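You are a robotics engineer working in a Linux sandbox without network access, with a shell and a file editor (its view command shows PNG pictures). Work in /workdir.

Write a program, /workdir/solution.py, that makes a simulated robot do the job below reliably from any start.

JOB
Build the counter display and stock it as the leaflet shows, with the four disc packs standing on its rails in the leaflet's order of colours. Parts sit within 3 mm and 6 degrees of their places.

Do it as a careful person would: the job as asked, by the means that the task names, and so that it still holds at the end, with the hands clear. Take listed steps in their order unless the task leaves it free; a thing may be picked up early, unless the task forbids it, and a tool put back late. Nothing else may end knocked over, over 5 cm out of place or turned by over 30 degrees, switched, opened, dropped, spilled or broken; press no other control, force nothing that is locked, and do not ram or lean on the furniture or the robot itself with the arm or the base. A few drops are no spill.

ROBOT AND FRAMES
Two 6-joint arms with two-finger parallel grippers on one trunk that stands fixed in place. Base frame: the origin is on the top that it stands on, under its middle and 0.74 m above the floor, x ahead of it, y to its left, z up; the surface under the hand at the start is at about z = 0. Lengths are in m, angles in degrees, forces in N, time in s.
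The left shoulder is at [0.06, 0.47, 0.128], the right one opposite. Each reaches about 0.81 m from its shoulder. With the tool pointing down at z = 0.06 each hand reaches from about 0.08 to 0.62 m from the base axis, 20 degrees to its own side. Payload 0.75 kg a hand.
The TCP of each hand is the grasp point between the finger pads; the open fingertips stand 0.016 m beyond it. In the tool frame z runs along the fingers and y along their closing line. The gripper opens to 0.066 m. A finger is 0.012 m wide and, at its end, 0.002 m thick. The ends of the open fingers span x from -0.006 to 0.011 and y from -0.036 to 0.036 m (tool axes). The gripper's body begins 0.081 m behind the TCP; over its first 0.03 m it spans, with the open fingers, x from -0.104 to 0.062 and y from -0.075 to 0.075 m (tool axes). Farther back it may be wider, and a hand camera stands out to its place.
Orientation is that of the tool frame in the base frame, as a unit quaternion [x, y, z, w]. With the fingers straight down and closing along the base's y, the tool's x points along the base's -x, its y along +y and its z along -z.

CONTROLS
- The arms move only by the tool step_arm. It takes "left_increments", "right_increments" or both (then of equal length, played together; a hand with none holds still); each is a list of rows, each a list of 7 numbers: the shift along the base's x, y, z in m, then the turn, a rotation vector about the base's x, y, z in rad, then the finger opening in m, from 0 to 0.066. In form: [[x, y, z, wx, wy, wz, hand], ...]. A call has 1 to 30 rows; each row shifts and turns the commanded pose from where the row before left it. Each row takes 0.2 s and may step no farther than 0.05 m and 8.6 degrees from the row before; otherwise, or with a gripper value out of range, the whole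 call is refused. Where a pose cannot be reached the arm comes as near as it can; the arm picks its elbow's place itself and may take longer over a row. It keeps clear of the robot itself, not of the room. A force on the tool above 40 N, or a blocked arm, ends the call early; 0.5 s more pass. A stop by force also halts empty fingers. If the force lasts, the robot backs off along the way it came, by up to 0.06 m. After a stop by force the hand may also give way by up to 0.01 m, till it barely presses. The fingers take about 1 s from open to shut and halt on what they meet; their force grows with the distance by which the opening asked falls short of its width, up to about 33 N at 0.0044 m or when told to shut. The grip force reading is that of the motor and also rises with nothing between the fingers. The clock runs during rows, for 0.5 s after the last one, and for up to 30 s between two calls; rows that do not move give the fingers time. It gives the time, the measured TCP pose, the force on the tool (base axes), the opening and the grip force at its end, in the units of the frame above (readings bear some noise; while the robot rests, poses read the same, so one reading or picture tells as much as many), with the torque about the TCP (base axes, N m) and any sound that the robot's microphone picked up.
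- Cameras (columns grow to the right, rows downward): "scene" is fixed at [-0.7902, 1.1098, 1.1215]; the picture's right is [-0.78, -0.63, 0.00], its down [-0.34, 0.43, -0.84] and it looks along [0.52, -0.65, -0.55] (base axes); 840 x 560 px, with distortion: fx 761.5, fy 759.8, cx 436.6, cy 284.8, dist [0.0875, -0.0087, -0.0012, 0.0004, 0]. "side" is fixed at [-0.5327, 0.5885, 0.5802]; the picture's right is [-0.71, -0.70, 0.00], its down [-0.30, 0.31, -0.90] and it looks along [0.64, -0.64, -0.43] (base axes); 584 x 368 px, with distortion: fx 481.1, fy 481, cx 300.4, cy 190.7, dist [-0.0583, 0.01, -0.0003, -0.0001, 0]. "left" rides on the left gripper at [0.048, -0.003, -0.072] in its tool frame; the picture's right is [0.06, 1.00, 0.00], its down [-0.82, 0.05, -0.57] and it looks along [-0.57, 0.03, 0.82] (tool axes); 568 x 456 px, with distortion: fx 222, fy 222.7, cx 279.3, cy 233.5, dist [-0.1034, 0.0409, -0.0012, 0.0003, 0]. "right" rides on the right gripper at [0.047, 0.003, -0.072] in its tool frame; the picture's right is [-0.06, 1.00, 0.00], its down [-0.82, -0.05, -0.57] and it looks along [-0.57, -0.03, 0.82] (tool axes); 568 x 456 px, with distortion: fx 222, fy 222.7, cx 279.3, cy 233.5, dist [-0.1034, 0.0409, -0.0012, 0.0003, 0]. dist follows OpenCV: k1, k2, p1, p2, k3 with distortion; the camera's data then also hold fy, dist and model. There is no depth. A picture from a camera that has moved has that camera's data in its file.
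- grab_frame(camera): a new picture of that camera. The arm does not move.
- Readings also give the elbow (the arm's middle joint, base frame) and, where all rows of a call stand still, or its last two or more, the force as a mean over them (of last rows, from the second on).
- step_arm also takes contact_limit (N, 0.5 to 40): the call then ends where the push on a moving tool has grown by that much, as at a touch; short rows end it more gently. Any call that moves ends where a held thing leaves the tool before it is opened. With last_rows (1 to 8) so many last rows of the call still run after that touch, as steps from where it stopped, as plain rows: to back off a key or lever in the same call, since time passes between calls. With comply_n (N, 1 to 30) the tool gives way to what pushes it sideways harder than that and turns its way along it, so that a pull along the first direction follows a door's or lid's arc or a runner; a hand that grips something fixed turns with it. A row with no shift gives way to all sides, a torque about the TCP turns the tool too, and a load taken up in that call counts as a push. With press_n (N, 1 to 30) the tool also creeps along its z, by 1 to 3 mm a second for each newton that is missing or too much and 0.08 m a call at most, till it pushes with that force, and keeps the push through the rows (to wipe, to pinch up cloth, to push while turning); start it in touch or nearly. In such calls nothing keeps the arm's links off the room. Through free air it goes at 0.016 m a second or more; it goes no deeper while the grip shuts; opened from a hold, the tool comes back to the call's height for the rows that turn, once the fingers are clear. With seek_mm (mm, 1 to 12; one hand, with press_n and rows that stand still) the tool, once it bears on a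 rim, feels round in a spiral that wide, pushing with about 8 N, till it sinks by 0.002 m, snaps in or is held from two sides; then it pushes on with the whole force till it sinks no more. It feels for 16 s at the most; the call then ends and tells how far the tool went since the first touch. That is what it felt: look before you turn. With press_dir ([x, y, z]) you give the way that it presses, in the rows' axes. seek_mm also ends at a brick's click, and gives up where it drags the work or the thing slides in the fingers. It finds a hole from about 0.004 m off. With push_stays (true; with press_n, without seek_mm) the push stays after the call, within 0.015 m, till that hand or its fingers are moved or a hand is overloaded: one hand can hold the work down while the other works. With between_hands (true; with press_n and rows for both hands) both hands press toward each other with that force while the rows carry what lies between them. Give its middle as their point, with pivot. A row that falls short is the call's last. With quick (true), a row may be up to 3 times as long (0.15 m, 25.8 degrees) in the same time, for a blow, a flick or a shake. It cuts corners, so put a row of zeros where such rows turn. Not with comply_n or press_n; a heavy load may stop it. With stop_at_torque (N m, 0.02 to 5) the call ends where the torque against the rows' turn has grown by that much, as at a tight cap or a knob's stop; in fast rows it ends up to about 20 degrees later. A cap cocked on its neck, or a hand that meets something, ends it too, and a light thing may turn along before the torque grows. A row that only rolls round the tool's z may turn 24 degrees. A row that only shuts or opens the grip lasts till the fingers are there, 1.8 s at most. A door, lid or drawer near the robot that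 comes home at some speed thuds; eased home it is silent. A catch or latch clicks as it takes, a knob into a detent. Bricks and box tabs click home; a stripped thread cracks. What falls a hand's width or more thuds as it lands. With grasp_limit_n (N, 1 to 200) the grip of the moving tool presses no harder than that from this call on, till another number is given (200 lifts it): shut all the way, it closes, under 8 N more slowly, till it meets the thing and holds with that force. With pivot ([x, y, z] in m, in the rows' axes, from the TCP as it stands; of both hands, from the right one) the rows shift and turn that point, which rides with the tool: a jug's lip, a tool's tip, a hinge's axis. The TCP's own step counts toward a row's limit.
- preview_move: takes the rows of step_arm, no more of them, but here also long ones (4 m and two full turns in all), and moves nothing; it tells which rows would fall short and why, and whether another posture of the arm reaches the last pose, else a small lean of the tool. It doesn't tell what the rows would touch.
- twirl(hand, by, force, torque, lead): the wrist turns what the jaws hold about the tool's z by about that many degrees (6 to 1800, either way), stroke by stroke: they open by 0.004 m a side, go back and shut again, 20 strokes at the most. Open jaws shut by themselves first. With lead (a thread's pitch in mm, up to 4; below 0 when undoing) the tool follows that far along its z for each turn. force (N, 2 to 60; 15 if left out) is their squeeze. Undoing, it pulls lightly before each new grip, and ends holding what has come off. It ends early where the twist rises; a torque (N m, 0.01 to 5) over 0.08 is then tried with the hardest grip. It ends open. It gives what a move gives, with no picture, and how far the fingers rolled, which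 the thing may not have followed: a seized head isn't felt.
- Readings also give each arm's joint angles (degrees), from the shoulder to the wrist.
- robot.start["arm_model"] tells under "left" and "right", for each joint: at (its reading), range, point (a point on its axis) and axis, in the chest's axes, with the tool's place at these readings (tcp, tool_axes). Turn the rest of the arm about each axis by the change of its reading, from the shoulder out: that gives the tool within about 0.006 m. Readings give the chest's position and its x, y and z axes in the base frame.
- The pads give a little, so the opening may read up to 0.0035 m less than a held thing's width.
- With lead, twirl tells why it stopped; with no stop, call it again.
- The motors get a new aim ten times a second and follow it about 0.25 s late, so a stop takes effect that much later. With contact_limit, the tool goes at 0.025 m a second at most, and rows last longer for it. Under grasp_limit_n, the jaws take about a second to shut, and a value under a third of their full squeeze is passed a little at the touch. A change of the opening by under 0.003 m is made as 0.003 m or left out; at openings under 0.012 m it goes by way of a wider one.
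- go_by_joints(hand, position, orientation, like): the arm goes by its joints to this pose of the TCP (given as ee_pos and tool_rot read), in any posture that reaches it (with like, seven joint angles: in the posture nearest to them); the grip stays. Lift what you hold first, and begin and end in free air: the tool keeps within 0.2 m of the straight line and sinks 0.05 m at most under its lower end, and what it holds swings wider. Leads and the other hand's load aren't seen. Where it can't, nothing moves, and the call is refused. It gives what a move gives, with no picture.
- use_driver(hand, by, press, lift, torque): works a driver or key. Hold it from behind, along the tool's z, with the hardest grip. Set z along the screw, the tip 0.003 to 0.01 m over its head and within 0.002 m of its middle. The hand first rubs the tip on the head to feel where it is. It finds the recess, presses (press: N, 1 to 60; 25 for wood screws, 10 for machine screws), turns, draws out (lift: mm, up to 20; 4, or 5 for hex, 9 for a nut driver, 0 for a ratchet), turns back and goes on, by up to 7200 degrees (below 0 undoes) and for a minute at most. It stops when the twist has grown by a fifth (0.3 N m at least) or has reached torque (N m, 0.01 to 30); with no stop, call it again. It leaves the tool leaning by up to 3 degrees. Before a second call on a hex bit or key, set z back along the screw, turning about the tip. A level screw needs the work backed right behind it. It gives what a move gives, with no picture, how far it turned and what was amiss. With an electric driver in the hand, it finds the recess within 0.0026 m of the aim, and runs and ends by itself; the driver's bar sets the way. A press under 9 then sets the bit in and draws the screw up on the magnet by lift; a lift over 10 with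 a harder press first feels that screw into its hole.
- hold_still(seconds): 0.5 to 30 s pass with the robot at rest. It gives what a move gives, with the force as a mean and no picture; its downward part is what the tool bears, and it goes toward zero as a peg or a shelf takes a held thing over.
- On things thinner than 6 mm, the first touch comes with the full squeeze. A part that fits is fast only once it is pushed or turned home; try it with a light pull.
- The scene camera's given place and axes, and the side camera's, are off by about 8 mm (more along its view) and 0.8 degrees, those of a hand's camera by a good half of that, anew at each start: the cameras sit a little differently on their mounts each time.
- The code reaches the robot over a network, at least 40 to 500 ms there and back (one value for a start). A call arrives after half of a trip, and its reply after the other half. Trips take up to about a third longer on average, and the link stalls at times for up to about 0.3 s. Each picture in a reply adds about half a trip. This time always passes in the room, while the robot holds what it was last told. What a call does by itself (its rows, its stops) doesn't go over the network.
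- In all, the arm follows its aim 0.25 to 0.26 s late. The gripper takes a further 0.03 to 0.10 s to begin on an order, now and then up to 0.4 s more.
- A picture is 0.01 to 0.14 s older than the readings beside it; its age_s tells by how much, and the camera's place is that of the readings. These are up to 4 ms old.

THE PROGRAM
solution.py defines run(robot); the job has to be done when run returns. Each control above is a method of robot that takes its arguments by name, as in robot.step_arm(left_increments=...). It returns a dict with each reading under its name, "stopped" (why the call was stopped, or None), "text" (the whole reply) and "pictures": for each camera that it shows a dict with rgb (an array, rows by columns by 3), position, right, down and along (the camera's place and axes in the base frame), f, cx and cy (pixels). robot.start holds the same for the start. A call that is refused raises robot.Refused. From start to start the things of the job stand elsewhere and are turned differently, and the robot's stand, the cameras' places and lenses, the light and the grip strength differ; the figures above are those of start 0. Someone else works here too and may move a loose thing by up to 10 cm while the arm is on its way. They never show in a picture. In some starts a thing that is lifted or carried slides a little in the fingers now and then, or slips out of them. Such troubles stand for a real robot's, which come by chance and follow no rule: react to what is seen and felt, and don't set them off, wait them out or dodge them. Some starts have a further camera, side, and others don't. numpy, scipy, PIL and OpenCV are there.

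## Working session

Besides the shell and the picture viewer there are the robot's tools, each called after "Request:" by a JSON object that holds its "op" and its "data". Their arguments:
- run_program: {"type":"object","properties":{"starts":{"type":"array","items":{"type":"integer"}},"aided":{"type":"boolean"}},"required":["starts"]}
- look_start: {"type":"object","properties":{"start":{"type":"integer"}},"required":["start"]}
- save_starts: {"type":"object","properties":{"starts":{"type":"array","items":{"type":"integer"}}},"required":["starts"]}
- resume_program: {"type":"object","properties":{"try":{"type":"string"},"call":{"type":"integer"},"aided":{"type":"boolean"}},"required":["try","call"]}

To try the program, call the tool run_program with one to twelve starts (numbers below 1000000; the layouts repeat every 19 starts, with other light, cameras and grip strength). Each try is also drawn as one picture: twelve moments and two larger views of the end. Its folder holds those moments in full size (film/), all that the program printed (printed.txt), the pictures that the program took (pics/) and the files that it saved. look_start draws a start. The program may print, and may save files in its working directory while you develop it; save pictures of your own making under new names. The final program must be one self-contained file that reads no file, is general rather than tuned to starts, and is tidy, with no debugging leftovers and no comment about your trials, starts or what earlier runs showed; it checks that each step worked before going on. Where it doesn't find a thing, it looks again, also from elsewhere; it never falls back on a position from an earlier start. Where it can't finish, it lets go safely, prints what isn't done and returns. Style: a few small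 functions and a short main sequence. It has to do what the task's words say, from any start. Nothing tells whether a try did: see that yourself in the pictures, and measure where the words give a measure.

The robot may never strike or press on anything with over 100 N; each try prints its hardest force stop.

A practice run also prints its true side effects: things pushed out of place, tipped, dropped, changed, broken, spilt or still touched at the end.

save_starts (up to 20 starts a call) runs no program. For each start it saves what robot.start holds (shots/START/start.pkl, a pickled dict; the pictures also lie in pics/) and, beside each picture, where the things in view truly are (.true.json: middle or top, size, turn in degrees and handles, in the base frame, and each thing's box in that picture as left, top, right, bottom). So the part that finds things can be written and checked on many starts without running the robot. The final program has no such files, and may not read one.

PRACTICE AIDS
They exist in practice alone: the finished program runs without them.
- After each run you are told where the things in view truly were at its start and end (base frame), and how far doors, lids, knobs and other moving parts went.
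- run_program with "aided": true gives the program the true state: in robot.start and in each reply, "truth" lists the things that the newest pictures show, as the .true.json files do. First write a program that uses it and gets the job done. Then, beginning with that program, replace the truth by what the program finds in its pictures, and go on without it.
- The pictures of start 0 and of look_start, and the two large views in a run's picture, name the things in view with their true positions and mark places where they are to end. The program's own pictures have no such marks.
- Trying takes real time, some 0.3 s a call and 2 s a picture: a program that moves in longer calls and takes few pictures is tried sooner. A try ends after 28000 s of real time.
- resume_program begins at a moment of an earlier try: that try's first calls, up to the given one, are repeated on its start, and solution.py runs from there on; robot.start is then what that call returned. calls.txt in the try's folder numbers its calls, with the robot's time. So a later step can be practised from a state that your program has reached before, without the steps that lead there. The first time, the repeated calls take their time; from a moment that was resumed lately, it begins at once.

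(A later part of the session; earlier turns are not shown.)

```bash
cd /workdir; cat src/k_job.py; cat dev/runner.py; cat solution.py
```

```text
# ---------------------------------------------------------------- the job

# No point of a part that is done may be seen farther than this from its place.
SEATED = 0.0027


class Step:
    """A step of the leaflet: a place on the base, the parts that may go there, and the one seen to sit there."""

    def __init__(self, parts, place):
        self.parts, self.place, self.part = parts, place, None


def leaflet_steps(bench, order):
    """Sides, rails, packs, sign and tag, in the leaflet's order."""
    ends = sorted((shift(-97), shift(97)), key=lambda place: (bench.base.pose @ place)[1, 3])
    packs = sorted(bench.named("pack"), key=lambda pack: order.index(pack.colour))
    return [*[Step(bench.named("side"), place) for place in ends],
            *[Step(bench.named("rail"), shift(0, y, 20)) for y in (14, -34)],
            *[Step([pack], shift(41.5 * (i - 1.5), -10, 51)) for i, pack in enumerate(packs)],
            Step(bench.named("sign"), shift(0, 50, 78)), Step(bench.named("tag"), shift(0, -61.7, 0))]


def spare_parts(bench, step):
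    """The parts that are left for a step, or the one that is in a hand for it."""
    held = [arm.load for arm in bench.arms if arm.load]
    return held or [part for part in step.parts if part.carrier is not bench.base]


def best_drag(bench):
    """A hold on the base and a path to where all parts can be set in, if they cannot where it lies."""
    base, jobs = bench.base, []
    for i, step in enumerate(bench.steps):
        part = ([part for part in step.parts if part.carrier is not base] or [None])[-1]
        if not step.part and part.shape in (SIDE, SIGN, TAG):
            jobs.insert(0 if part.shape is TAG else len(jobs), (
                part, step.place, holds(bench.arms, part, part.pose, bench.without(part), False),
                [(earlier.parts[0].shape, earlier.place) for earlier in bench.steps[:i]]))
    things = bench.without(*bench.group(base), *[arm.load for arm in bench.arms])
    best = workability(bench.arms, base.pose, jobs, things), None, None
    print("   workability", round(best[0], 2))  #D
    if best[0] < 0.15:
        handles = sorted(holds(bench.free, base, base.pose, bench.without(base), False), key=lambda hold: hold.score)
        for hold in {(hold.arm, hold.grip.tool[0, 3] > 0): hold for hold in handles}.values():
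            for path in drags(base, hold, things)[::4]:
                handicap = 1 + 0.05 * len(path)
                score = workability(bench.arms, path[-1], jobs, things, best[0] * handicap) / handicap
                best = max(best, (score, hold, path), key=lambda entry: entry[0])
        print("   drag", round(best[0], 2), best[1] and (best[1].arm.name, len(best[2]), best[2][-1][:2, 3].round(3), round(heading(best[2][-1]))))  #D
    return best[1:]


def release_base(bench, arm):
    """Lets go of the base, which lies flat with all that is built on it."""
    base = bench.base
    base.pose = shift(*base.pose[:2, 3] / MM, 22) @ turn("z", heading(base.pose))
    for step in bench.steps:
        if step.part:
            step.part.pose = base.pose @ step.place
    let_go(arm)


def place_base(bench):
    """Drags the base, by the wall beside an empty slot, to where the hands reach all of it."""
    hold, path = (None, None) if bench.steps[1].part else best_drag(bench)
    if hold:
        arm, base, display = hold.arm, bench.base, bench.group(bench.base)
        pick(bench, base, hold)
        for place in path:
            tool = place @ arm.grip
            arm.slide(tool, speed=0.7, force=2 * unit(tool[:3, 3] - arm.tool[:3, 3]))
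        release_base(bench, arm)
        if refine(bench.tour(arm, [base.middle], (0.22, 0.3), 2), display, 2 * FLAT, bench.without(*display)) < FAIR:
            raise Missing(base)


def inspect(bench, steps, parts):
    """Looks closely with each free hand, again while in doubt; a step is done only if its part sits in its place."""
    pictures, doubtful = [], list(zip(steps, parts))
    for choice in (120, 20, 20):
        for arm in bench.free:
            bench.rest()
            bench.watch(arm, [part for _, part in doubtful], choice)
            pictures.append(arm.look())
        bench.rest()
        see_display(bench, pictures)
        unseen = []
        for step, part in doubtful:
            step.part, part.carrier, goal = None, None, bench.base.pose @ step.place
            match = refine(pictures, [part], spread(2, 2, 3, 2, 2, 2), bench.without(part))
            print("   inspected", part.name, round(match, 2), show(inv(goal) @ part.pose), round(miss(part, goal) / MM, 1))  #D
            if match < FAIR:
                unseen.append(part)
            elif miss(part, goal) < SEATED:
                step.part, part.carrier, part.pose = part, bench.base, goal
        doubtful = [(step, part) for step, part in doubtful if not step.part]
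        if not doubtful:
            return
    if unseen:
        raise Missing(unseen[0])


def fit(bench, step):
    """Brings the handiest of a step's parts, or one that has fallen, to its place, and looks at it there."""
    goal, options = bench.base.pose @ step.place, []
    for part in spare_parts(bench, step):
        if miss(part, goal) < SEATED and len(bench.free) == 2:
            return inspect(bench, [step], [part])
        things = bench.without(part)
        picks, sets = holds(bench.arms, part, part.pose, things, False), holds(bench.arms, part, goal, things, True)
        options.append((plan(picks, sets, part, things), picks, sets, part, things))
    way, picks, sets, part, things = max(options, key=lambda option: option[0].score * (1 if option[3].carrier else 20))
    if way.score <= 0.01:
        way = relay(bench.arms, picks, sets, part, things) or way
    if not way.first:
        raise Trouble(f"there is no way to grip the {part.name} and set it in")
    print(f"{part.name:5} {way.score:.2f}", *[f"{h.arm.name} {h.score:.2f} grip {GRIPS[part.shape].index(h.grip)}" for h in way[1:3]], "HANDOVER" if way.meeting else "", len(picks), len(sets))  #D
    place = None if way.last.place is None else inv(bench.base.pose) @ way.last.place
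    if not way.first.arm.load:
        pick(bench, part, way.first)
    if way.meeting:
        hand_over(bench, way.first, way.last, *way.meeting)
    if place is not None:
        set_in(bench, way.last.arm, place)
        inspect(bench, [step], [part])


def inspect_loose(bench):
    """Looks again at the parts that only rest in their places and may have been knocked."""
    loose = [step for step in bench.steps if step.part and step.part.shape in (DISC, SIGN)]
    if loose:
        inspect(bench, loose, [step.part for step in loose])


def build(bench):
    """Does the steps in their order, until a last look at the loose parts finds none left to do."""
    place_base(bench)
    for count in range(24):
        if count == 0 or all(step.part for step in bench.steps):
            inspect_loose(bench)
        todo = [step for step in bench.steps if not step.part]
        if not todo:
            return
        for arm in bench.arms:
            if arm.load and arm.load not in todo[0].parts:
                lay_down(bench, arm)
        fit(bench, todo[0])
    raise Trouble("a part does not stay in its place")


def back_off(bench, arm):
    """Lifts a hand with a load, or draws an empty one back along its fingers, until it is in the clear."""
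    for _ in range(4 if arm.load else 1):
        away = shift(z=25) @ arm.tool if arm.load else arm.tool @ BACK
        gap = arm.clearance(arm.joints, arm.opening, bench.around(arm), arm.cargo())
        if gap < 0.02 and margin(arm.model.joints(away)) > 2:
            arm.slide(away, speed=0.5)


def withdraw(bench):
    """Gets the hands clear after a trouble; returns what they no longer hold."""
    held = {arm.load for arm in bench.arms if arm.load}
    for arm in bench.arms:
        with contextlib.suppress(Trouble):
            arm.grasp(arm.asked)
        if arm.load is bench.base:
            release_base(bench, arm)
        elif arm.load and not arm.holds(arm.chosen.width):
            arm.load.pose, arm.load = shift(z=-500) @ arm.load.pose, None
    if bench.arms[0].load and bench.arms[0].load is bench.arms[1].load:
        let_go(bench.arms[0])
    for arm in bench.arms:
        back_off(bench, arm)
    bench.rest()
    for arm in bench.arms:
        arm.anchor()
    return list(held - {arm.load for arm in bench.arms})


def recover(bench, trouble):
    """Withdraws the hands and finds again whatever is not where it was."""
    for thing in set(withdraw(bench) + ([trouble.thing] if isinstance(trouble, Missing) else [])):
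        thing.carrier = None
        bench.lost.append(bench.group(thing))
    if bench.lost:
        search(bench, [picture for group in bench.lost for picture in bench.circle(group[0].middle, 5)], 0.25)


def persevere(bench):
    """Builds the display, starting afresh from how things stand after each trouble."""
    trouble = None
    for _ in range(12):
        try:
            if trouble:
                print(f"Looking again, as {trouble}.")
                recover(bench, trouble)
            return build(bench)
        except Trouble as new:
            trouble = new
    raise trouble


def give_up(bench, reason):
    """Empties and parks the hands, and tells what is not done."""
    with contextlib.suppress(Trouble):
        withdraw(bench)
    for arm in bench.arms:
        with contextlib.suppress(Trouble):
            if arm.load:
                lay_down(bench, arm)
            bench.park(arm)
    missing = [step.parts[0].name for step in bench.steps if not step.part] if bench.steps else ["all parts"]
    print(f"Not finished, as {reason}. Not in place: {', '.join(missing) or 'none, but the last look failed'}.")


def run(robot):
    bench = Bench(robot)
    try:
        order = take_stock(bench)
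        bench.steps = leaflet_steps(bench, order)
        persevere(bench)
        print("The display is built and stocked:", ", ".join(order))
    except Exception as reason:
        give_up(bench, reason)
"""Dev harness: logging, overlays, checkpoints."""
import sys,os,pickle,time,traceback; sys.path.insert(0,'/workdir/dev')
import main as M
from main import *
from rec import Rec
import sv
np.set_printoptions(suppress=True,linewidth=200)
S1=spread(1,1,1,1,1,1)
NAMED={id(v):k for k,v in vars(M).items() if isinstance(v,(Shape,Thing))}
for sh,gs in GRIPS.items():
    for i,g in enumerate(gs): NAMED[id(g)]=(NAMED[id(sh)],i)
class Pk(pickle.Pickler):
    def persistent_id(s,o): return 'robot' if isinstance(o,Rec) else NAMED.get(id(o))
def save(robot,state,tag=''):
    Pk(open(f'ck_{robot.n}.pkl','wb')).dump(state); print('CHECKPOINT',robot.n,tag)
def restore(robot,path):
    class Un(pickle.Unpickler):
        def persistent_load(s,k): return robot if k=='robot' else getattr(M,k) if isinstance(k,str) else GRIPS[getattr(M,k[0])][k[1]]
    return Un(open(path,'rb')).load()
COUNT=[0]; _align=M.align; ON=[True]
def align_hook(pictures,things,cov,others=(),tries=60):
    r=_align(pictures,things,cov,others,tries)
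    if ON[0] and 0<len(pictures)<=2 and tries==60:
        th=[Thing(t.name,t.shape,r[0]@t.pose) for t in things]; COUNT[0]+=1
        os.makedirs('my',exist_ok=True)
        sv.sheet([sv.draw(p,th,others,s=1.5) for p in pictures],len(pictures),f'my/{COUNT[0]:03d}_{things[0].name}.jpg',labels=[f'{COUNT[0]} {things[0].name} {r[1]:.2f}'])
    return r
M.align=align_hook

def resume(robot,run,call):
    """Restores the checkpoint of a try; numbers calls on from there."""
    robot=Rec(robot); robot.n=call
    return robot,restore(robot,f'/workdir/runs/{run}/ck_{call}.pkl')
import builtins
_print=builtins.print
def quiet():
    """Sends prints to debug.txt; say() prints to both."""
    f=open('debug.txt','w')
    def p(*a,**k): _print(*a,file=f,flush=True)
    builtins.print=p
def say(*a):
    if builtins.print is not _print: builtins.print(*a)
    _print(*a)

def hooks(robot,limit=4):
    """Checkpoints after each fit and before each recovery."""
    fit0,rec0=M.fit,M.recover; n=[0]
    def fit1(bench,step):
        fit0(bench,step); save(robot,bench,f'fit {bench.steps.index(step)}')
    def rec1(bench,trouble):
        save(robot,(bench,getattr(trouble,'thing',None)),'trouble'); n[0]+=1
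        say('TROUBLE',robot.n,[bool(s.part) for s in bench.steps].index(False) if not all(s.part for s in bench.steps) else 'end',trouble)
        if n[0]>limit: raise SystemExit
        rec0(bench,trouble)
    M.fit,M.recover=fit1,rec1
def whole(robot,limit=4):
    robot=Rec(robot); t0=time.process_time(); quiet(); hooks(robot,limit)
    bench=Bench(robot); bench.steps=leaflet_steps(bench,take_stock(bench)); save(robot,bench,'stock')
    go_on(bench)
def go_on(bench):
    try: M.persevere(bench); say('DONE',round(time.process_time()))
    except (Trouble,SystemExit) as e: say('GAVE UP',e)
def carry_on(robot,run,call,limit=4):
    robot,state=resume(robot,run,call); quiet(); hooks(robot,limit)
    if isinstance(state,tuple):
        state,thing=state
        try: M.recover(state,Missing(thing) if thing else Trouble('resumed'))
        except Trouble as e: say('recover failed',e)
    go_on(state)

def droppy(steps,seed=0):
    """Practice only: opens the fingers part way through the first carry of these steps."""
    rng=np.random.default_rng(seed); todo=set(steps); travel0=Bench.travel
    def travel(bench,arm,joints):
        i=[bool(s.part) for s in bench.steps].index(False) if bench.steps and not all(s.part for s in bench.steps) else -1
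        if arm.load and i in todo:
            todo.discard(i); things=bench.around(arm); load=carry(inv(arm.grip),arm.load.shape.points[::4])
            path=arm.route(arm.joints,joints,lambda q: arm.clearance(q,arm.opening,things,load))
            f=rng.uniform(0.05,0.6); k=int(np.argmax([np.abs(b-a).max() for a,b in zip(path,path[1:])])) if len(path)>1 else 0
            arm.follow(path[:k+1]+[path[k]+f*(path[min(k+1,len(path)-1)]-path[k])],0.6)
            say('DROP',arm.robot.n,arm.load.name,arm.load.middle.round(3))
            with contextlib.suppress(Trouble): arm.grasp(arm.chosen.width+0.01)
            arm.grasp(0.0)
        travel0(bench,arm,joints)
    Bench.travel=travel

def misplace(steps,seed=0):
    """Practice only: spoils the remembered place of the step's part (or of the base, for negative steps) by 3-10 cm."""
    rng=np.random.default_rng(seed); todo=set(steps); fit0=M.fit
    def fit1(bench,step):
        i=bench.steps.index(step)
        for k in (i,-i-1):
            if k in todo:
                todo.discard(k); part=spare_parts(bench,step)[0]; t=bench.base if k<0 else part.carrier or part; G=bench.group(t)
                for _ in range(300):
                    a=rng.uniform(0,7); d=rng.uniform(20,100); T=shift(d*np.cos(a),d*np.sin(a))@pose(place=t.middle)@turn('z',rng.uniform(-15,15))@pose(place=-t.middle)
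                    if distance(np.vstack([carry(T@g.pose,g.shape.points) for g in G]),bench.without(*G))>0.02: 
                        move(G,T); say('MISPLACED',t.name,round(d)); break
        fit0(bench,step)
    M.fit=fit1
def fail_at(robot,name):
    """Practice only: the real run(), with an error while this part is held."""
    set0=M.set_in; quiet()
    def set1(bench,arm,place):
        if arm.load.name==name:
            bench.travel(arm,arm.model.joints(shift(z=40)@bench.base.pose@place@arm.grip)); raise ValueError('injected')
        set0(bench,arm,place)
    M.set_in=set1; M.print=lambda *a,**k: say(*a) if str(a[0]).startswith(('Not','The','Look')) else builtins.print(*a)
    M.run(Rec(robot))
import sys; sys.path.insert(0,'/workdir/dev')
from runner import *
def run(robot):
    whole(robot,limit=5)
```

```bash
cd /workdir; cat src/c_vision.py; cat src/b_parts.py; cat dev/t17.py; cat dev/rp.py
```

```text
# ---------------------------------------------------------------- pictures

class Thing:
    """A shape at a pose; its carrier is the thing that it stands in and moves with."""

    def __init__(self, name, shape, place, colour=None, carrier=None):
        self.name, self.shape, self.pose = name, shape, place
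        self.colour, self.carrier = colour or shape.colour, carrier

    @property
    def middle(self):
        return carry(self.pose, (self.shape.low + self.shape.high) / 2)


@functools.lru_cache
def finger_hulls(millimetres):
    """The planes that bound convex pieces of the two fingers at an opening, in the tool frame."""
    pieces = ([(11.5, -1, 17), (0.5, -1, 16), (11.5, 4, 17), (0.5, 4, 16), (23, 5, -40), (23, 24, -40),
               (-28, 6, -48), (-28, 24, -48)],
              [(x, y, z) for x, z in ((22, -39), (28, -46), (28, -56), (20, -64), (-28, -46), (-24, -64))
               for y in (5.5, 36)],
              [(x, y, z) for x in (-22, 21) for y in (5.5, 36) for z in (-60, -81)])
    return [ConvexHull((np.array(piece) + [0, millimetres / 2, 0]) * [MM, side * MM, MM]).equations
            for piece in pieces for side in (-1, 1)]


class View:
    """What a hand's camera can see at given joint readings."""

    def __init__(self, arm, joints, opening):
        self.arm, self.joints, self.fingers = arm, joints, finger_hulls(round(opening / MM))
        self.focal, self.centre, self.size, self.lens = arm.optics
        self.place()

    def place(self):
        """Takes the camera's pose from the arm's present model."""
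        self.tool = self.arm.model.tool(self.joints)
        self.camera = self.tool @ self.arm.model.mount

    def project(self, points):
        """The pixels at which points appear."""
        p = carry(inv(self.camera), points)
        x, y = np.moveaxis(p[..., :2] / np.maximum(p[..., 2:], 1e-3), -1, 0).clip(-3, 3)
        k1, k2, p1, p2, _ = self.lens
        r = x * x + y * y
        gain = 1 + k1 * r + k2 * r * r
        bent = np.stack([x * gain + 2 * p1 * x * y + p2 * (r + 2 * x * x),
                         y * gain + 2 * p2 * x * y + p1 * (r + 2 * y * y)], -1)
        return bent * self.focal + self.centre

    def shows(self, points, things=()):
        """Whether points are in the picture, and hidden neither by the fingers nor by these things."""
        eye, pixels = self.camera[:3, 3], self.project(points)
        seen = ((pixels > 3) & (pixels < self.size - 4)).all(1) & ((points - eye) @ self.camera[:3, 2] > 0.01)
        for planes in self.fingers:
            rate = (points - eye) @ self.tool[:3, :3] @ planes[:, :3].T
            t = -(planes[:, :3] @ self.arm.model.mount[:3, 3] + planes[:, 3]) / (rate + 1e-15)
            seen &= np.where(rate < 0, t, 0).max(1).clip(0) > np.where(rate >= 0, t, 1).min(1).clip(None, 1)
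        for thing in things:
            back = inv(thing.pose)
            if thing.shape is PALM and norm(thing.pose[:3, 3] - self.tool[:3, 3]) < 0.002:
                continue
            start, ends = carry(back, eye), carry(back, points[seen])
            if len(ends) and (np.minimum(start, ends.min(0)) < thing.shape.high).all() \
                    and (np.maximum(start, ends.max(0)) > thing.shape.low).all():
                seen[seen] = ~thing.shape.hides(ends, start)
        return seen

    def silhouette(self, thing):
        """A mask of the pixels that a thing may cover."""
        points = carry(thing.pose, thing.shape.points)
        points, covered = points[carry(inv(self.camera), points)[:, 2] > 0.01], np.zeros(self.size[::-1], np.uint8)
        if len(points):
            cv2.fillConvexPoly(covered, cv2.convexHull(self.project(points).round().astype(np.int32)), 1)
        return cv2.dilate(covered, np.ones((5, 5))) > 0

    def outline(self, things, others=()):
        """The edge points of these things that the picture shows, and their edges' directions."""
        rows = []
        for thing in things:
            shape = thing.shape
            sight = unit(carry(inv(thing.pose), self.camera[:3, 3]) - shape.points)
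            f1, f2 = (sight * shape.n1).sum(1), (sight * shape.n2).sum(1)
            keep = ((f1 * f2 < 0) | (np.minimum(f1, f2) > 0.12) & ~shape.curved)
            keep &= np.abs((sight * shape.along).sum(1)) < 0.95
            lifted = shape.points + 0.3 * MM * unit(shape.n1 + shape.n2)
            keep[keep] = self.shows(carry(thing.pose, lifted[keep]), [*things, *others])
            rows.append(np.c_[carry(thing.pose, shape.points[keep]), shape.along[keep] @ thing.pose[:3, :3].T])
        return np.split(np.vstack(rows), 2, 1)


class Picture(View):
    """A view with the picture that was taken there."""

    def __init__(self, arm, joints, opening, rgb):
        super().__init__(arm, joints, opening)
        self.rgb = rgb.astype(np.float32)

    def sample(self, pixels):
        return cv2.remap(self.rgb, pixels.astype(np.float32), None, cv2.INTER_CUBIC, borderMode=cv2.BORDER_REPLICATE)

    def edges(self, pixels, normals, reach, count=6):
        """Offsets and strengths of the likeliest edges along each normal."""
        steps = np.arange(-reach - 2, reach + 2.01, 0.5)
        line = pixels[:, None] + steps[:, None] * normals[:, None]
        aside = normals[:, None, ::-1] * [1, -1]
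        profile = np.mean([self.sample(line + k * aside) for k in (-1.6, -0.8, 0, 0.8, 1.6)], 0)
        change = profile[:, 3:] - profile[:, :-3]
        grey = change.mean(2, keepdims=True)
        slope = norm(grey + 2 * (change - grey), axis=2)
        left, middle, right = slope[:, :-2], slope[:, 1:-1], slope[:, 2:]
        where = steps[2:-3] + 0.25 + 0.25 * (left - right) / np.minimum(left - 2 * middle + right, -1e-6)
        sharp = np.maximum(middle - cv2.blur(slope, (13, 1))[:, 1:-1] * 0.8, 0) * (middle >= np.maximum(left, right))
        strength = sharp ** 2 / (sharp ** 2 + 30)
        best = np.argsort(-strength, 1)[:, :count]
        return np.take_along_axis(where, best, 1), np.take_along_axis(strength, best, 1)


def doubt(frame, sizes):
    """The covariance of a small motion about the base's origin, from uncertainties in some frame."""
    R, p = frame[:3, :3], frame[:3, 3]
    lever = np.block([[R, np.cross(p, R.T).T], [np.zeros((3, 3)), R]]) * sizes
    return lever @ lever.T


def edge_terms(picture, things, others, most):
    """Edge points in a picture: their pixels, their normals, and how a small motion moves them along these."""
    points, along = picture.outline(things, others)
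    pick = RANDOM.permutation(len(points))[:most]
    points, along = points[pick], along[pick]
    pixels = picture.project(points)
    rates = np.stack([picture.project(points + 1e-5 * e) - pixels for e in np.eye(3)], 2) / 1e-5
    normals = unit(np.einsum("nij,nj->ni", rates, along))[:, ::-1] * [1, -1]
    pull = np.einsum("ni,nij->nj", normals, rates)
    return pixels, normals, np.c_[pull, np.cross(points, pull)]


def snap(rates, where, strength, steps, before, widths, share):
    """Draws trial steps toward the edges within ever narrower widths; returns them and how firmly each is held."""
    for width in widths:
        miss = where - (steps @ rates.T)[..., None]
        near = strength * np.exp(-0.5 * (miss / width) ** 2)
        near *= share / (near.sum(2, keepdims=True) + 0.2) / width ** 2
        firmness = (rates.T * near.sum(2)[:, None]) @ rates + np.eye(6)
        pull = (near * miss).sum(2) @ rates - steps - before
        steps = steps + np.linalg.solve(firmness, pull[..., None])[..., 0]
    return steps, firmness


def align(pictures, things, covariance, others=(), tries=60):
    """The rigid motion that lays these things' edges on those in the pictures, their match, and its covariance."""
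    values, vectors = np.linalg.eigh(covariance)
    root = vectors * np.sqrt(values.clip(1e-14))
    state, motion, match, sure = np.zeros(6), np.eye(4), 0.0, covariance
    for scatter, starts, most in ((1.0, tries, 300), (0.3, tries // 2, 450), (0.0, 1, 1500), (0.0, 1, 1500)):
        moved = [Thing(t.name, t.shape, motion @ t.pose) for t in things]
        terms = [(p, *edge_terms(p, moved, others, most // len(pictures))) for p in pictures]
        rates = np.vstack([np.zeros((0, 6))] + [term[3] for term in terms]) @ root
        if len(rates) < 12:
            return motion, 0.0, covariance
        reach = min(3 + 2.5 * scatter * np.percentile(norm(rates, axis=1), 90), 60)
        where, strength = np.hstack([p.edges(pixels, normals, reach) for p, pixels, normals, _ in terms if len(pixels)])
        steps = scatter * RANDOM.normal(size=(starts, 6)) * np.linspace(0, 1.5, starts)[:, None] ** 0.5
        widths = np.geomspace(max(reach / 8, 1.0), 1.0 if scatter else 0.6, 8)
        steps, firmness = snap(rates, where, strength, steps, state, widths, min(1.0, 60 * len(pictures) / len(rates)))
        miss = where - (steps @ rates.T)[..., None]
        matches = (strength * np.exp(-0.5 * (miss / (1.2 if scatter else 0.8)) ** 2)).max(2).mean(1)
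        best = np.argmax(matches - 0.003 * ((steps + state) ** 2).sum(1))
        state, match, sure = state + steps[best], matches[best], root @ inv(firmness[best]) @ root.T
        step, middle = root @ steps[best], moved[0].middle
        motion = (pose(place=middle + step[:3] + np.cross(step[3:], middle)) @ nudge(np.r_[0, 0, 0, step[3:]])
                  @ pose(place=-middle) @ motion)
    return motion, match, sure

def slab(axes, low, high, x0, x1, y0, y1, *holes):
    return Prism(axes, low, high, box(x0, x1, y0, y1), *holes)


def mirrored(half):
    """A symmetrical outline from its right half."""
    return half + [(-x, y) for x, y in half[::-1]]


# Parts have x along the display's length, y toward its back and z up. The base and the rack have their origin on
# their top, and the sides and the tag have theirs where the tab begins. The tag's slab stands for its labels.
BASE = Shape("walnut", Prism(
    "xyz", -22, 0,
    arc(112, 62, 8, 0, 91, 22.5) + arc(-112, 62, 8, 90, 181, 22.5)
    + arc(-112, -67, 8, 180, 271, 22.5) + arc(112, -67, 8, 270, 361, 22.5),
    hole(-97, 0, 9.6, 60.6), hole(97, 0, 9.6, 60.6), hole(0, -61.7, 16.6, 4.6)), step=3)
SIDE = Shape("beech", Prism(
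    "yzx", -4.5, 4.5,
    [(-55, 0), (-30, 0), (-30, -12), (-28, -15), (28, -15), (30, -12), (30, 0), (65, 0), (65, 108), (61, 112)]
    + notch(50, 4.6, 112, 92) + [(39, 112), (35, 108), (35, 39), (28, 32)]
    + notch(14, 10.6, 32, 15) + notch(-34, 10.6, 32, 15) + [(-49, 32), (-55, 26)]))
RAIL = Shape("beech", Prism("yzx", -110, 110, arc(0, 0, 5, step=20)),
             *[Prism("yzx", 41.5 * i - 6.5, 41.5 * i + 6.5, arc(0, 0, 9, step=20)) for i in range(-2, 3)])
DISC = Shape(None, Prism("yzx", -10, 10, arc(0, 0, 35, step=7.5)))
SIGN = Shape("maroon", Prism("xzy", -2, 2, mirrored(
    [(97 - x, 14 - z) for x, z in notch(0, 9.8, 14, 0)] + [(112.5, 0), (115, 2.5), (115, 57.5), (112.5, 60)])))
TAG = Shape("beech", Prism("xzy", -2, 2, mirrored([(6.5, -15), (8, -12), (8, 0), (22, 0), (22, 24), (20, 26)])),
            slab("xzy", -2.3, 2.3, -20.3, 20.3, 1.7, 24.3), step=1)
RACK = Shape("beech", slab("xyz", -20, 0, -75, 75, -45, 45, hole(-55, 0, 10, 61), hole(0, 0, 10, 61),
                           hole(52, 0, 17, 5)), step=3)
SIGN_REST = Shape("beech", slab("xyz", 0, 16, -60, 60, -25, 25), step=3)
RAIL_REST = Shape("walnut", slab("xyz", 0, 5, -96, 96, -7, 7), *[
    Prism("yzx", x - 4, x + 4, mirrored([(45, 0), (45, 22), (32, 22), (32, 14), (20, 14), (20, 22)]))
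    for x in (-100, 100)], step=3)
PACK_REST = Shape("beech", Prism("yzx", -105, 105, mirrored([(34, 0), (34, 13), (23, 13), (23, 4)])), step=4)

# The leaflet, its view from above, in which the packs show as stripes, and the tent that it is part of.
LEAFLET = Shape("white", slab("xzy", 0, 2, -210, 210, 0, 297), step=6)
STRIPES = 151.5 + 15.6 * (np.arange(4) - 1.5)
PLAN = Shape("walnut", slab("xzy", -0.4, -0.3, 106.5, 196.5, 37.5, 92, *[hole(x, 62, 7.5, 26) for x in STRIPES]))
TENT = Shape("white", Prism("yzx", -210, 210, [(3, 0), (195, 0), (147, 259)]), step=50)

# What else the hands have to keep clear of: the room and the robot itself.
MAST = Shape(None, Prism("xyz", 0, 110, arc(0, 0, 53, step=30)),
             Prism("xzy", -30, 30, [(-30, 110), (30, 110), (-20, 480), (80, 560), (80, 750), (-110, 750)]), step=50)
STAND = Shape(None, Prism("xyz", 0, 18, arc(0, 0, 110, 22.5, 380, 45)), Prism("xyz", 18, 165, arc(0, 0, 72, step=30)),
              slab("xyz", 0, 50, -190, 0, -60, 60), step=50)
WALL = Shape(None, slab("xyz", 0, 800, 720, 800, -900, 900), step=500)
LIMB = Shape(None, slab("xyz", -20, 320, -30, 30, -30, 30), step=100)
UPPER_LIMB = Shape(None, slab("xyz", 0, 330, -75, 25, -45, 45), step=100)
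PALM = Shape(None, slab("xyz", -102, -74, -34, 16, -76, 76), slab("xyz", -96, -69, 28, 62, -12, 12),
             slab("xyz", -138, -88, -110, -45, -26, 26), slab("xyz", -215, -102, -40, 28, -30, 30), step=14)
FINGER = Shape(None, *[Prism("yzx", x0, x1, outline) for x0, x1, outline in (
    (-2, 11, [(0, 17), (0.5, 5), (6.5, 5), (2, 17)]), (-9, 14, [(0.5, 5), (2, -12), (14, -12), (6.5, 5)]),
    (-20, 20, [(2, -12), (5, -34), (25, -34), (14, -12)]),
    (-30, 26, [(5, -34), (7, -74), (28, -74), (28, -44), (25, -34)]))], step=8)

from runner import *
import builtins
def load(run,call):
    class R: pass
    return restore(None,f'/workdir/runs/{run}/ck_{call}.pkl')
if __name__=='__main__':
    bench,order,i=load('020_start50',159)
    for arm in bench.arms: print(arm.name,arm.joints.round(),arm.tool[:3,3].round(3),arm.opening)
    arm=bench.arms[1]; things=bench.around(arm)
    for t in things:
        print(t.name,round(arm.clearance(arm.joints,arm.opening,[t]),3),round(arm.clearance(arm.home,arm.opening,[t]),3),end='; ')
    for s in np.linspace(0,1,21):
        q=arm.joints+(arm.home-arm.joints)*s
        print(s.round(2),arm.model.tool(q)[:3,3].round(3),sorted([(round(arm.clearance(q,arm.opening,[t]),3),t.name) for t in things])[:2])
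"""Offline: rebuilds the pictures of a run."""
import json,glob,pickle
from runner import *
from PIL import Image
class R:
    def __init__(s,start): s.start=start
def bench_of(run): return Bench(R(pickle.load(open(f'/workdir/runs/{run}/start.pkl','rb'))))
def pics(run,bench,lo=0,hi=10**9):
    L=[json.loads(l) for l in open(f'/workdir/runs/{run}/log.jsonl')]
    fs=sorted((f for f in glob.glob(f'/workdir/runs/{run}/pics/*.png') if not f.split('/')[-1].startswith('000')),key=lambda f:int(f.split('/')[-1].split('_')[0]))
    G=[d for d in L if d['call']=='grab_frame']; fs=fs[len(fs)-len(G):]; out=[]; last=None; k=0
    for d in L:
        if 'left_ee_pos' in d: last=d
        if d['call']=='grab_frame':
            f=fs[k]; k+=1
            if lo<=d['n']<=hi:
                arm=bench.arms[d['args']['camera']=='right']; arm.read(last)
                p=Picture(arm,arm.joints,arm.opening,np.array(Image.open(f).convert('RGB'))); p.n=d['n']; out.append(p)
    return out
def calibrated(run):
    bench=bench_of(run); P=pics(run,bench); first=P[:14]
    for arm in bench.arms: arm.tone=table_tone([p for p in first if p.arm is arm])
    bench.base.pose=propose(vote(first),[bench.base],[shift(z=22)],FLAT)[0][0]
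    calibrate(bench.arms,bench.base,first)
    for p in P: p.place()
    return bench,P
```

```bash
cd /workdir; grep -n "" runs/042_start111/debug.txt | sed -n '/sign /,$p' | head -150 | cut -c1-200
```

```text
4:   found sign rest beech 0.78 0.36 [0.287 0.264 0.008]
5:   found rail rest walnut 0.72 0.64 [ 0.291 -0.312  0.011]
6:   found pack rest beech 0.85 0.56 [ 0.417 -0.294  0.006]
7:   found pack pink 0.86 0.73 [ 0.466 -0.088  0.035]
8:   found pack yellow 0.87 0.7 [ 0.485 -0.289  0.035]
9:   found pack green 0.81 0.58 [ 0.573 -0.36   0.033]
10:   found pack white 0.77 0.69 [ 0.161 -0.032  0.033]
11:   order ('pink', 'white', 'yellow', 'green') 3.0
12:CHECKPOINT 83 stock
13:   workability 0.27
14:side  0.23 left 0.81 grip 25 right 0.87 grip 11 HANDOVER 44 11
15:   pick rack 0.85 [-1.3  0.1 -0.1  0.  -0.1  0. ]
16:   pick side 0.85 [-1.4  0.1 -0.1  0.1 -0.1 -0.1]
17:      shut [-0.8  0.3  0.3 -0.  -0.4  0.1] 0.0084
18:      grip 0.83 [ 0.3 -0.3  0.3 -0.  -0.   0.4]
19:      shut [ 1.7 -0.6  1.5  0.3  0.2  0.4] 0.0078
20:      approach [130, 100, 70]
21:      display 0.89 [-0.4 -0.5  0.6 -0.   0.1 -0. ] 0.91 [ 0.3 -0.2  0.6]
22:      display 0.82 [ 0.3  0.6 -1.7  0.   0.  -0. ] 0.91 [-0.6  0.3  0.3] 0.83 [-0.  -0.9  1.6]
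23:      grip 0.75 [ 0.1  0.8 -2.  -2.9  0.1  0.5]
24:      down [-0.9 -0.8 -2.1 -0.2 12.1 -0.5]
25:      drag [-0.1  0.5 -2.3  0.  12.   0.1]
26:      yaw [ 1.3 -0.6 -4.5 -0.1 11.9 -0.1]
27:      deeper [ 1.3 -0.6 -4.6 -0.2 11.9 -0. ]
28:      deeper [ 2.1 -0.8 -9.  -0.5 -0.2 -0.7]
29:      deeper [  1.4  -0.6 -12.7  -0.4  -0.1  -0.3]
30:      deeper [  1.1  -0.6 -15.4  -0.4  -0.1  -0.2]
31:      display 0.8 [ 1.5  0.1 -0.4 -0.  -0.1 -0. ] 0.92 [-1.4  0.3  0.2] 0.87 [-0.3 -1.2  1.7]
32:      grip 0.77 [0.2 0.2 0.1 0.3 0.  0.2]
33:   set side [-0.2 -0.2 -0.1 -0.1  0.  -0. ] 0.4
34:      display 0.71 [-0.6 -0.3  1.3  0.   0.  -0. ] 0.88 [ 0.2  0.4 -0. ] 0.84 [-0.4 -0.7  0.7]
35:   inspected side 0.79 [ 0.2 -0.  -0.9 -0.3  0.1 -0. ] 1.2
36:CHECKPOINT 141 fit 0
37:side  0.78 left 0.88 grip 12 left 0.88 grip 12  49 22
38:   pick rack 0.82 [ 0.7 -1.2  0.4  0.   0.1  0.2]
39:   pick side 0.82 [ 0.7 -1.2  0.4 -0.   0.   0.2]
40:      shut [ 0.5 -0.6  2.4 -0.  -0.3 -0.4] 0.0078
41:      approach [130, 100, 70]
42:      display 0.85 [ 0.1 -1.1 -0.3 -0.   0.   0. ] 0.86 [ 0.1  0.  -0.2]
43:      display 0.8 [ 0.4  0.7  0.1 -0.1  0.  -0.3] 0.92 [-0.2 -0.9  0.1] 0.89 [0.8 0.2 0.4]
44:      grip 0.78 [-0.1  1.4 -0.5  0.2  0.1  0.4]
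45:      down [-0.4 -1.4 -1.6 -0.2 11.4 -0.1]
46:      drag [-0.3 -0.4 -4.4 -0.4 12.3  0.3]
47:      yaw [ 0.  -0.7 -4.8 -0.3 12.   0.2]
48:      deeper [ 0.2 -0.7 -4.7 -0.3 11.8  0.1]
49:      deeper [ 0.1 -0.7 -9.4 -0.2  0.4 -0.1]
50:      deeper [  0.4  -0.9 -12.4  -0.4  -0.   -0.1]
51:      deeper [  0.5  -0.4 -14.9  -0.2  -0.3   0.1]
52:      display 0.88 [ 0.1  0.2  0.2 -0.1 -0.   0.2] 0.96 [-0.1 -1.  -0. ] 0.90 [0.6 0.1 0.4]
53:      grip 0.77 [-0.2  0.1  0.3  0.1  0.4  0.1]
54:   set side [ 0.1 -0.1  0.2  0.   0.1 -0. ] 0.4
55:      display 0.79 [ 0.3 -0.3  0.6  0.  -0.1  0.1] 0.82 [-0.3 -0.1 -0.2] 0.80 [0.  0.  0.2]
56:   inspected side 0.72 [-0.1 -0.2 -0.2 -0.1  0.1 -0.1] 0.4
57:CHECKPOINT 178 fit 1
58:rail  0.91 right 0.99 grip 5 right 0.92 grip 5  38 20
59:   pick rail rest 0.68 [ 0.4 -0.1  0.3 -0.  -0.   0.1]
60:   pick rail 0.75 [ 0.4 -0.1  0.4 -0.1 -0.1  0. ]
61:      shut [-0.9 -0.6  0.4  0.3 -0.2  0.2] 0.0164
62:      approach [130, 100, 70]
63:      display 0.83 [ 0.1 -0.1 -0.1  0.   0.   0. ] 0.84 [ 0.   0.  -0.1]
64:      display 0.75 [-1.6 -0.1  0.   0.1 -0.1 -0.1] 0.82 [ 0.   0.1 -0.5] 0.78 [1.5 0.1 0.4]
65:      grip 0.71 [-1.4  0.  -0.7  0.1 -0.3  0.6]
66:      feel [0. 0.] [-2.3  1.2 18.8  0.4  0.5 -0. ] 0
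67:      push [0. 0.] [-0.1  1.  14.1 -0.1  0.4 -0.4]
68:      feel [0. 0.] [ 0.5  1.8  8.2  0.2  0.4 -0.1] 1.4
69:      feel [0. 0.] [0.5 0.6 2.4 0.2 0.1 0.1] 1.0
70:      display 0.8 [ 0.   0.1  0.1  0.1 -0.1  0.1] 0.85 [-0.   0.2 -0.5] 0.74 [ 0.7 -0.1  0. ]
71:      grip 0.66 [ 0.   0.3  0.7  0.1 -0.3  0.1]
72:   set rail [-0.1 -0.1  0.  -0.  -0.1 -0.2] 0.5
73:      display 0.6 [ 1.2  0.5  0.4 -0.   0.1 -0. ] 0.84 [-0.5  0.3 -1.1] 0.83 [ 0.5 -0.2 -0. ]
74:   inspected rail 0.71 [-0.9  0.1  0.1 14.6  0.1 -0.1] 1.0
75:CHECKPOINT 223 fit 2
76:rail  0.99 right 0.99 grip 5 right 1.00 grip 5  38 24
77:   pick rail rest 0.71 [ 0.4  1.7  0.7 -0.5  0.3 -0. ]
78:   pick rail 0.75 [ 0.4  1.8  0.8 -0.5  0.2 -0. ]
79:      shut [ 0.6  0.7  0.4 -0.3  0.1 -0.2] 0.0164
80:      approach [130, 100, 70]
81:      display 0.73 [-0.6 -0.4  0.  -0.  -0.  -0.2] 0.73 [ 0. -0.  0.]
82:      display 0.62 [-0.6  0.2 -0.2 -0.1 -0.1  0.1] 0.67 [ 0.1  0.2 -0.7] 0.67 [0.8 0.  0.3]
83:      grip 0.71 [-1.5  0.  -0.2 -0.1 -0.6  0.3]
84:      feel [0. 0.] [-0.3 -0.1 16.   0.   0.4 -0.1] 0
85:      feel [0. 0.] [ 0.1  0.1  9.3 -0.1 -0.  -0.1] 0.0
86:      feel [0. 0.] [-0.9  0.6  5.2 -0.1  0.1  0.1] 0.0
87:      feel [0. 0.] [-0.4  0.5  0.2  0.1  0.2  0. ] 0.4
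88:      display 0.64 [ 0.2 -0.  -0.3 -0.  -0.   0.1] 0.69 [ 0.1 -0.1 -0.4] 0.64 [-0.1  0.2  0.2]
89:      grip 0.7 [ 0.8 -0.1  0.1  0.  -0.1  0.2]
90:   set rail [ 0.4  0.4  0.   0.1 -0.1 -0. ] 0.6
91:      display 0.65 [ 0.2  0.1 -0.2 -0.1  0.1 -0.1] 0.71 [-0.1 -0.1 -0.3] 0.72 [ 1.3 -0.4  0.8]
92:   inspected rail 0.73 [-0.1 -0.2 -0.   0.2  0.1  0. ] 0.3
93:CHECKPOINT 258 fit 3
94:pack  0.96 right 0.97 grip 0 right 0.99 grip 0  4 4
95:   pick pack 0.95 [ 0.3  0.4  0.3  0.  -0.3 -0.1]
96:   pick pack 0.96 [ 0.6  0.4  0.3  0.1 -0.8 -0.2]
97:      shut [ 0.   1.2 -0.7 -0.3  0.2 -0.5] 0.0186
98:      approach [100, 70]
99:      display 0.76 [ 0.8 -0.   0.   0.   0.   0.1] 0.76 [-0.  0.  0.]
100:      display 0.63 [-0.3  0.4 -0.5 -0.1 -0.2 -0.1] 0.76 [-0.5  0.5 -0. ] 0.67 [ 0.1 -0.6  0.8]
101:      grip 0.86 [-0.6 -1.3 -3.7 -2.2  0.1  1.2]
102:      feel [0. 0.] [-0.8  1.6 10.6  0.2  0.4 -0.1] 0
103:      feel [0. 0.] [-1.5  0.6  6.8  0.2  0.7 -0. ] 0.8
104:      feel [0. 0.] [ 0.4  1.3  1.1  0.3  0.6 -0.1] 1.4
105:      display 0.6 [ 0.3 -0.1 -0.  -0.  -0.1  0. ] 0.76 [-1.   0.3  0. ] 0.66 [ 0.2 -0.3  0.8]
106:      grip 0.84 [-0.1 -0.1  0.  -0.9 -0.2 -0.2]
107:   set pack [ 0.5  0.2  0.3 -1.2 -0.2 -0.2] 0.7
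108:      display 0.68 [-0.  -0.5  0.2  0.   0.1 -0.1] 0.73 [-0.  -0.  -0.1] 0.68 [0.3 0.  1.3]
109:   inspected pack 0.81 [ 1.  -0.  -0.2 20.6 -0.  -0.6] 1.3
110:CHECKPOINT 293 fit 4
111:pack  0.74 right 1.00 grip 1 right 0.74 grip 1  12 4
112:   pick pack 0.84 [ 0.7 -0.7  1.  -0.   0.1 -0.6]
113:   pick pack 0.85 [ 0.7 -0.6  1.2 -0.1  0.2 -0.5]
114:      shut [-1.1 -0.6  0.9  0.2 -0.3 -0.1] 0.0186
115:      approach [130, 100, 70]
116:      display 0.7 [0.3 0.6 0.2 0.1 0.  0.2] 0.72 [-0.   0.1  0.5]
117:      display 0.51 [-1.   0.1 -0.8 -0.1 -0.1 -0.1] 0.72 [-0.4  0.5 -0.1] 0.61 [ 1.3 -0.4  1. ]
118:      grip 0.81 [-1.   0.3 -0.9  1.4 -0.7  0.4]
119:      feel [0. 0.] [-0.8 -0.6  4.9 -0.2 -0.1  0.2] 0
120:      feel [0. 0.] [-1.4  0.1 -0.5 -0.  -0.   0.2] 0.0
121:      feel [0. 0.] [-0.1 -0.1 -0.2  0.1  0.3  0.2] 0.0
122:      display 0.53 [-0.   0.1 -0.1 -0.   0.   0.1] 0.71 [-0.2  0.4  0. ] 0.56 [ 0.9 -0.3  1.4]
123:      grip 0.83 [ 0.4 -0.3 -0.6 -2.   0.2 -0.1]
124:   set pack [ 1.3 -0.6 -0.7 -2.1  0.1 -0.4] 1.5
125:      display 0.64 [ 1.2 -0.7  0.6  0.   0.  -0.1] 0.71 [-0.2 -0.3  0.5] 0.69 [0.2 0.5 1. ]
126:   inspected pack 0.9 [ 1.  -0.   0.2  9.2  0.5  0.1] 1.3
127:CHECKPOINT 327 fit 5
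128:pack  0.74 right 1.00 grip 0 right 0.74 grip 0  10 4
129:   pick pack 0.97 [-0.2  0.5 -0.1  0.  -0.1 -0. ]
130:   pick pack 0.98 [-0.1  0.5 -0.1  0.  -0.3 -0.1]
131:      shut [ 0.5  0.2  0.3 -0.2  0.3  0.3] 0.0186
132:      approach [130, 100, 70]
133:      display 0.71 [0.4 0.3 0.3 0.1 0.1 0.1] 0.73 [-0.1  0.1  0.3]
134:      display 0.58 [-1.7 -0.2 -0.3  0.   0.  -0.1] 0.74 [-0.2 -0.2 -0. ] 0.61 [1.1 0.  0.8]
135:      grip 0.83 [ 1.2  0.1 -4.7  0.7  0.1  0.3]
136:      feel [0. 0.] [-0.3 -1.5  8.6 -0.1 -0.  -0.1] 0
137:      feel [0. 0.] [ 1.   0.4  3.9 -0.2 -0.   0.2] 0.0
138:      feel [0. 0.] [ 1.7  0.9  0.9 -0.  -0.2  0.1] 0.2
139:      feel [0. 0.] [-0.4 -0.4 -0.2  0.  -0.2 -0.1] 0.6
140:      display 0.56 [-0.3  0.2 -0.   0.1  0.   0.1] 0.75 [-0.2  0.   0.3] 0.59 [1.7 0.  0.5]
141:      grip 0.82 [ 0.4 -0.1  0.   1.1 -0.6 -0.1]
142:   set pack [-1.3 -0.1 -0.1  1.2 -0.6 -0.5] 1.8
143:      display 0.67 [ 1.3  0.1  0.3  0.   0.2 -0.1] 0.72 [-0.4  0.2  0. ] 0.71 [ 0.  -0.2  0.6]
144:   inspected pack 0.84 [  0.9   0.2   0.1   0.2  -0.3 179.9] 1.0
145:CHECKPOINT 368 fit 6
146:pack  0.74 right 1.00 grip 1 right 0.74 grip 1  12 4
147:   pick pack 0.86 [ 0.5 -1.3  0.6  0.  -0.1  0.1]
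148:   pick pack 0.86 [ 0.6 -1.2  0.8  0.3 -0.4  0.1]
149:      shut [-0.1  0.3 -0.6  0.   0.1  0.1] 0.0184
150:      approach [130, 100, 70]
151:      display 0.79 [-0.2  0.3  0.2 -0.  -0.   0. ] 0.80 [ 0.1 -0.   0.3]
152:      display 0.56 [-0.9 -0.8 -0.4  0.2 -0.   0.2] 0.67 [-0.  -0.4  0.2] 0.66 [0.8 0.4 1.2]
153:      grip 0.78 [ 0.7 -0.3 -9.7  5.6  0.2  0.6]
```

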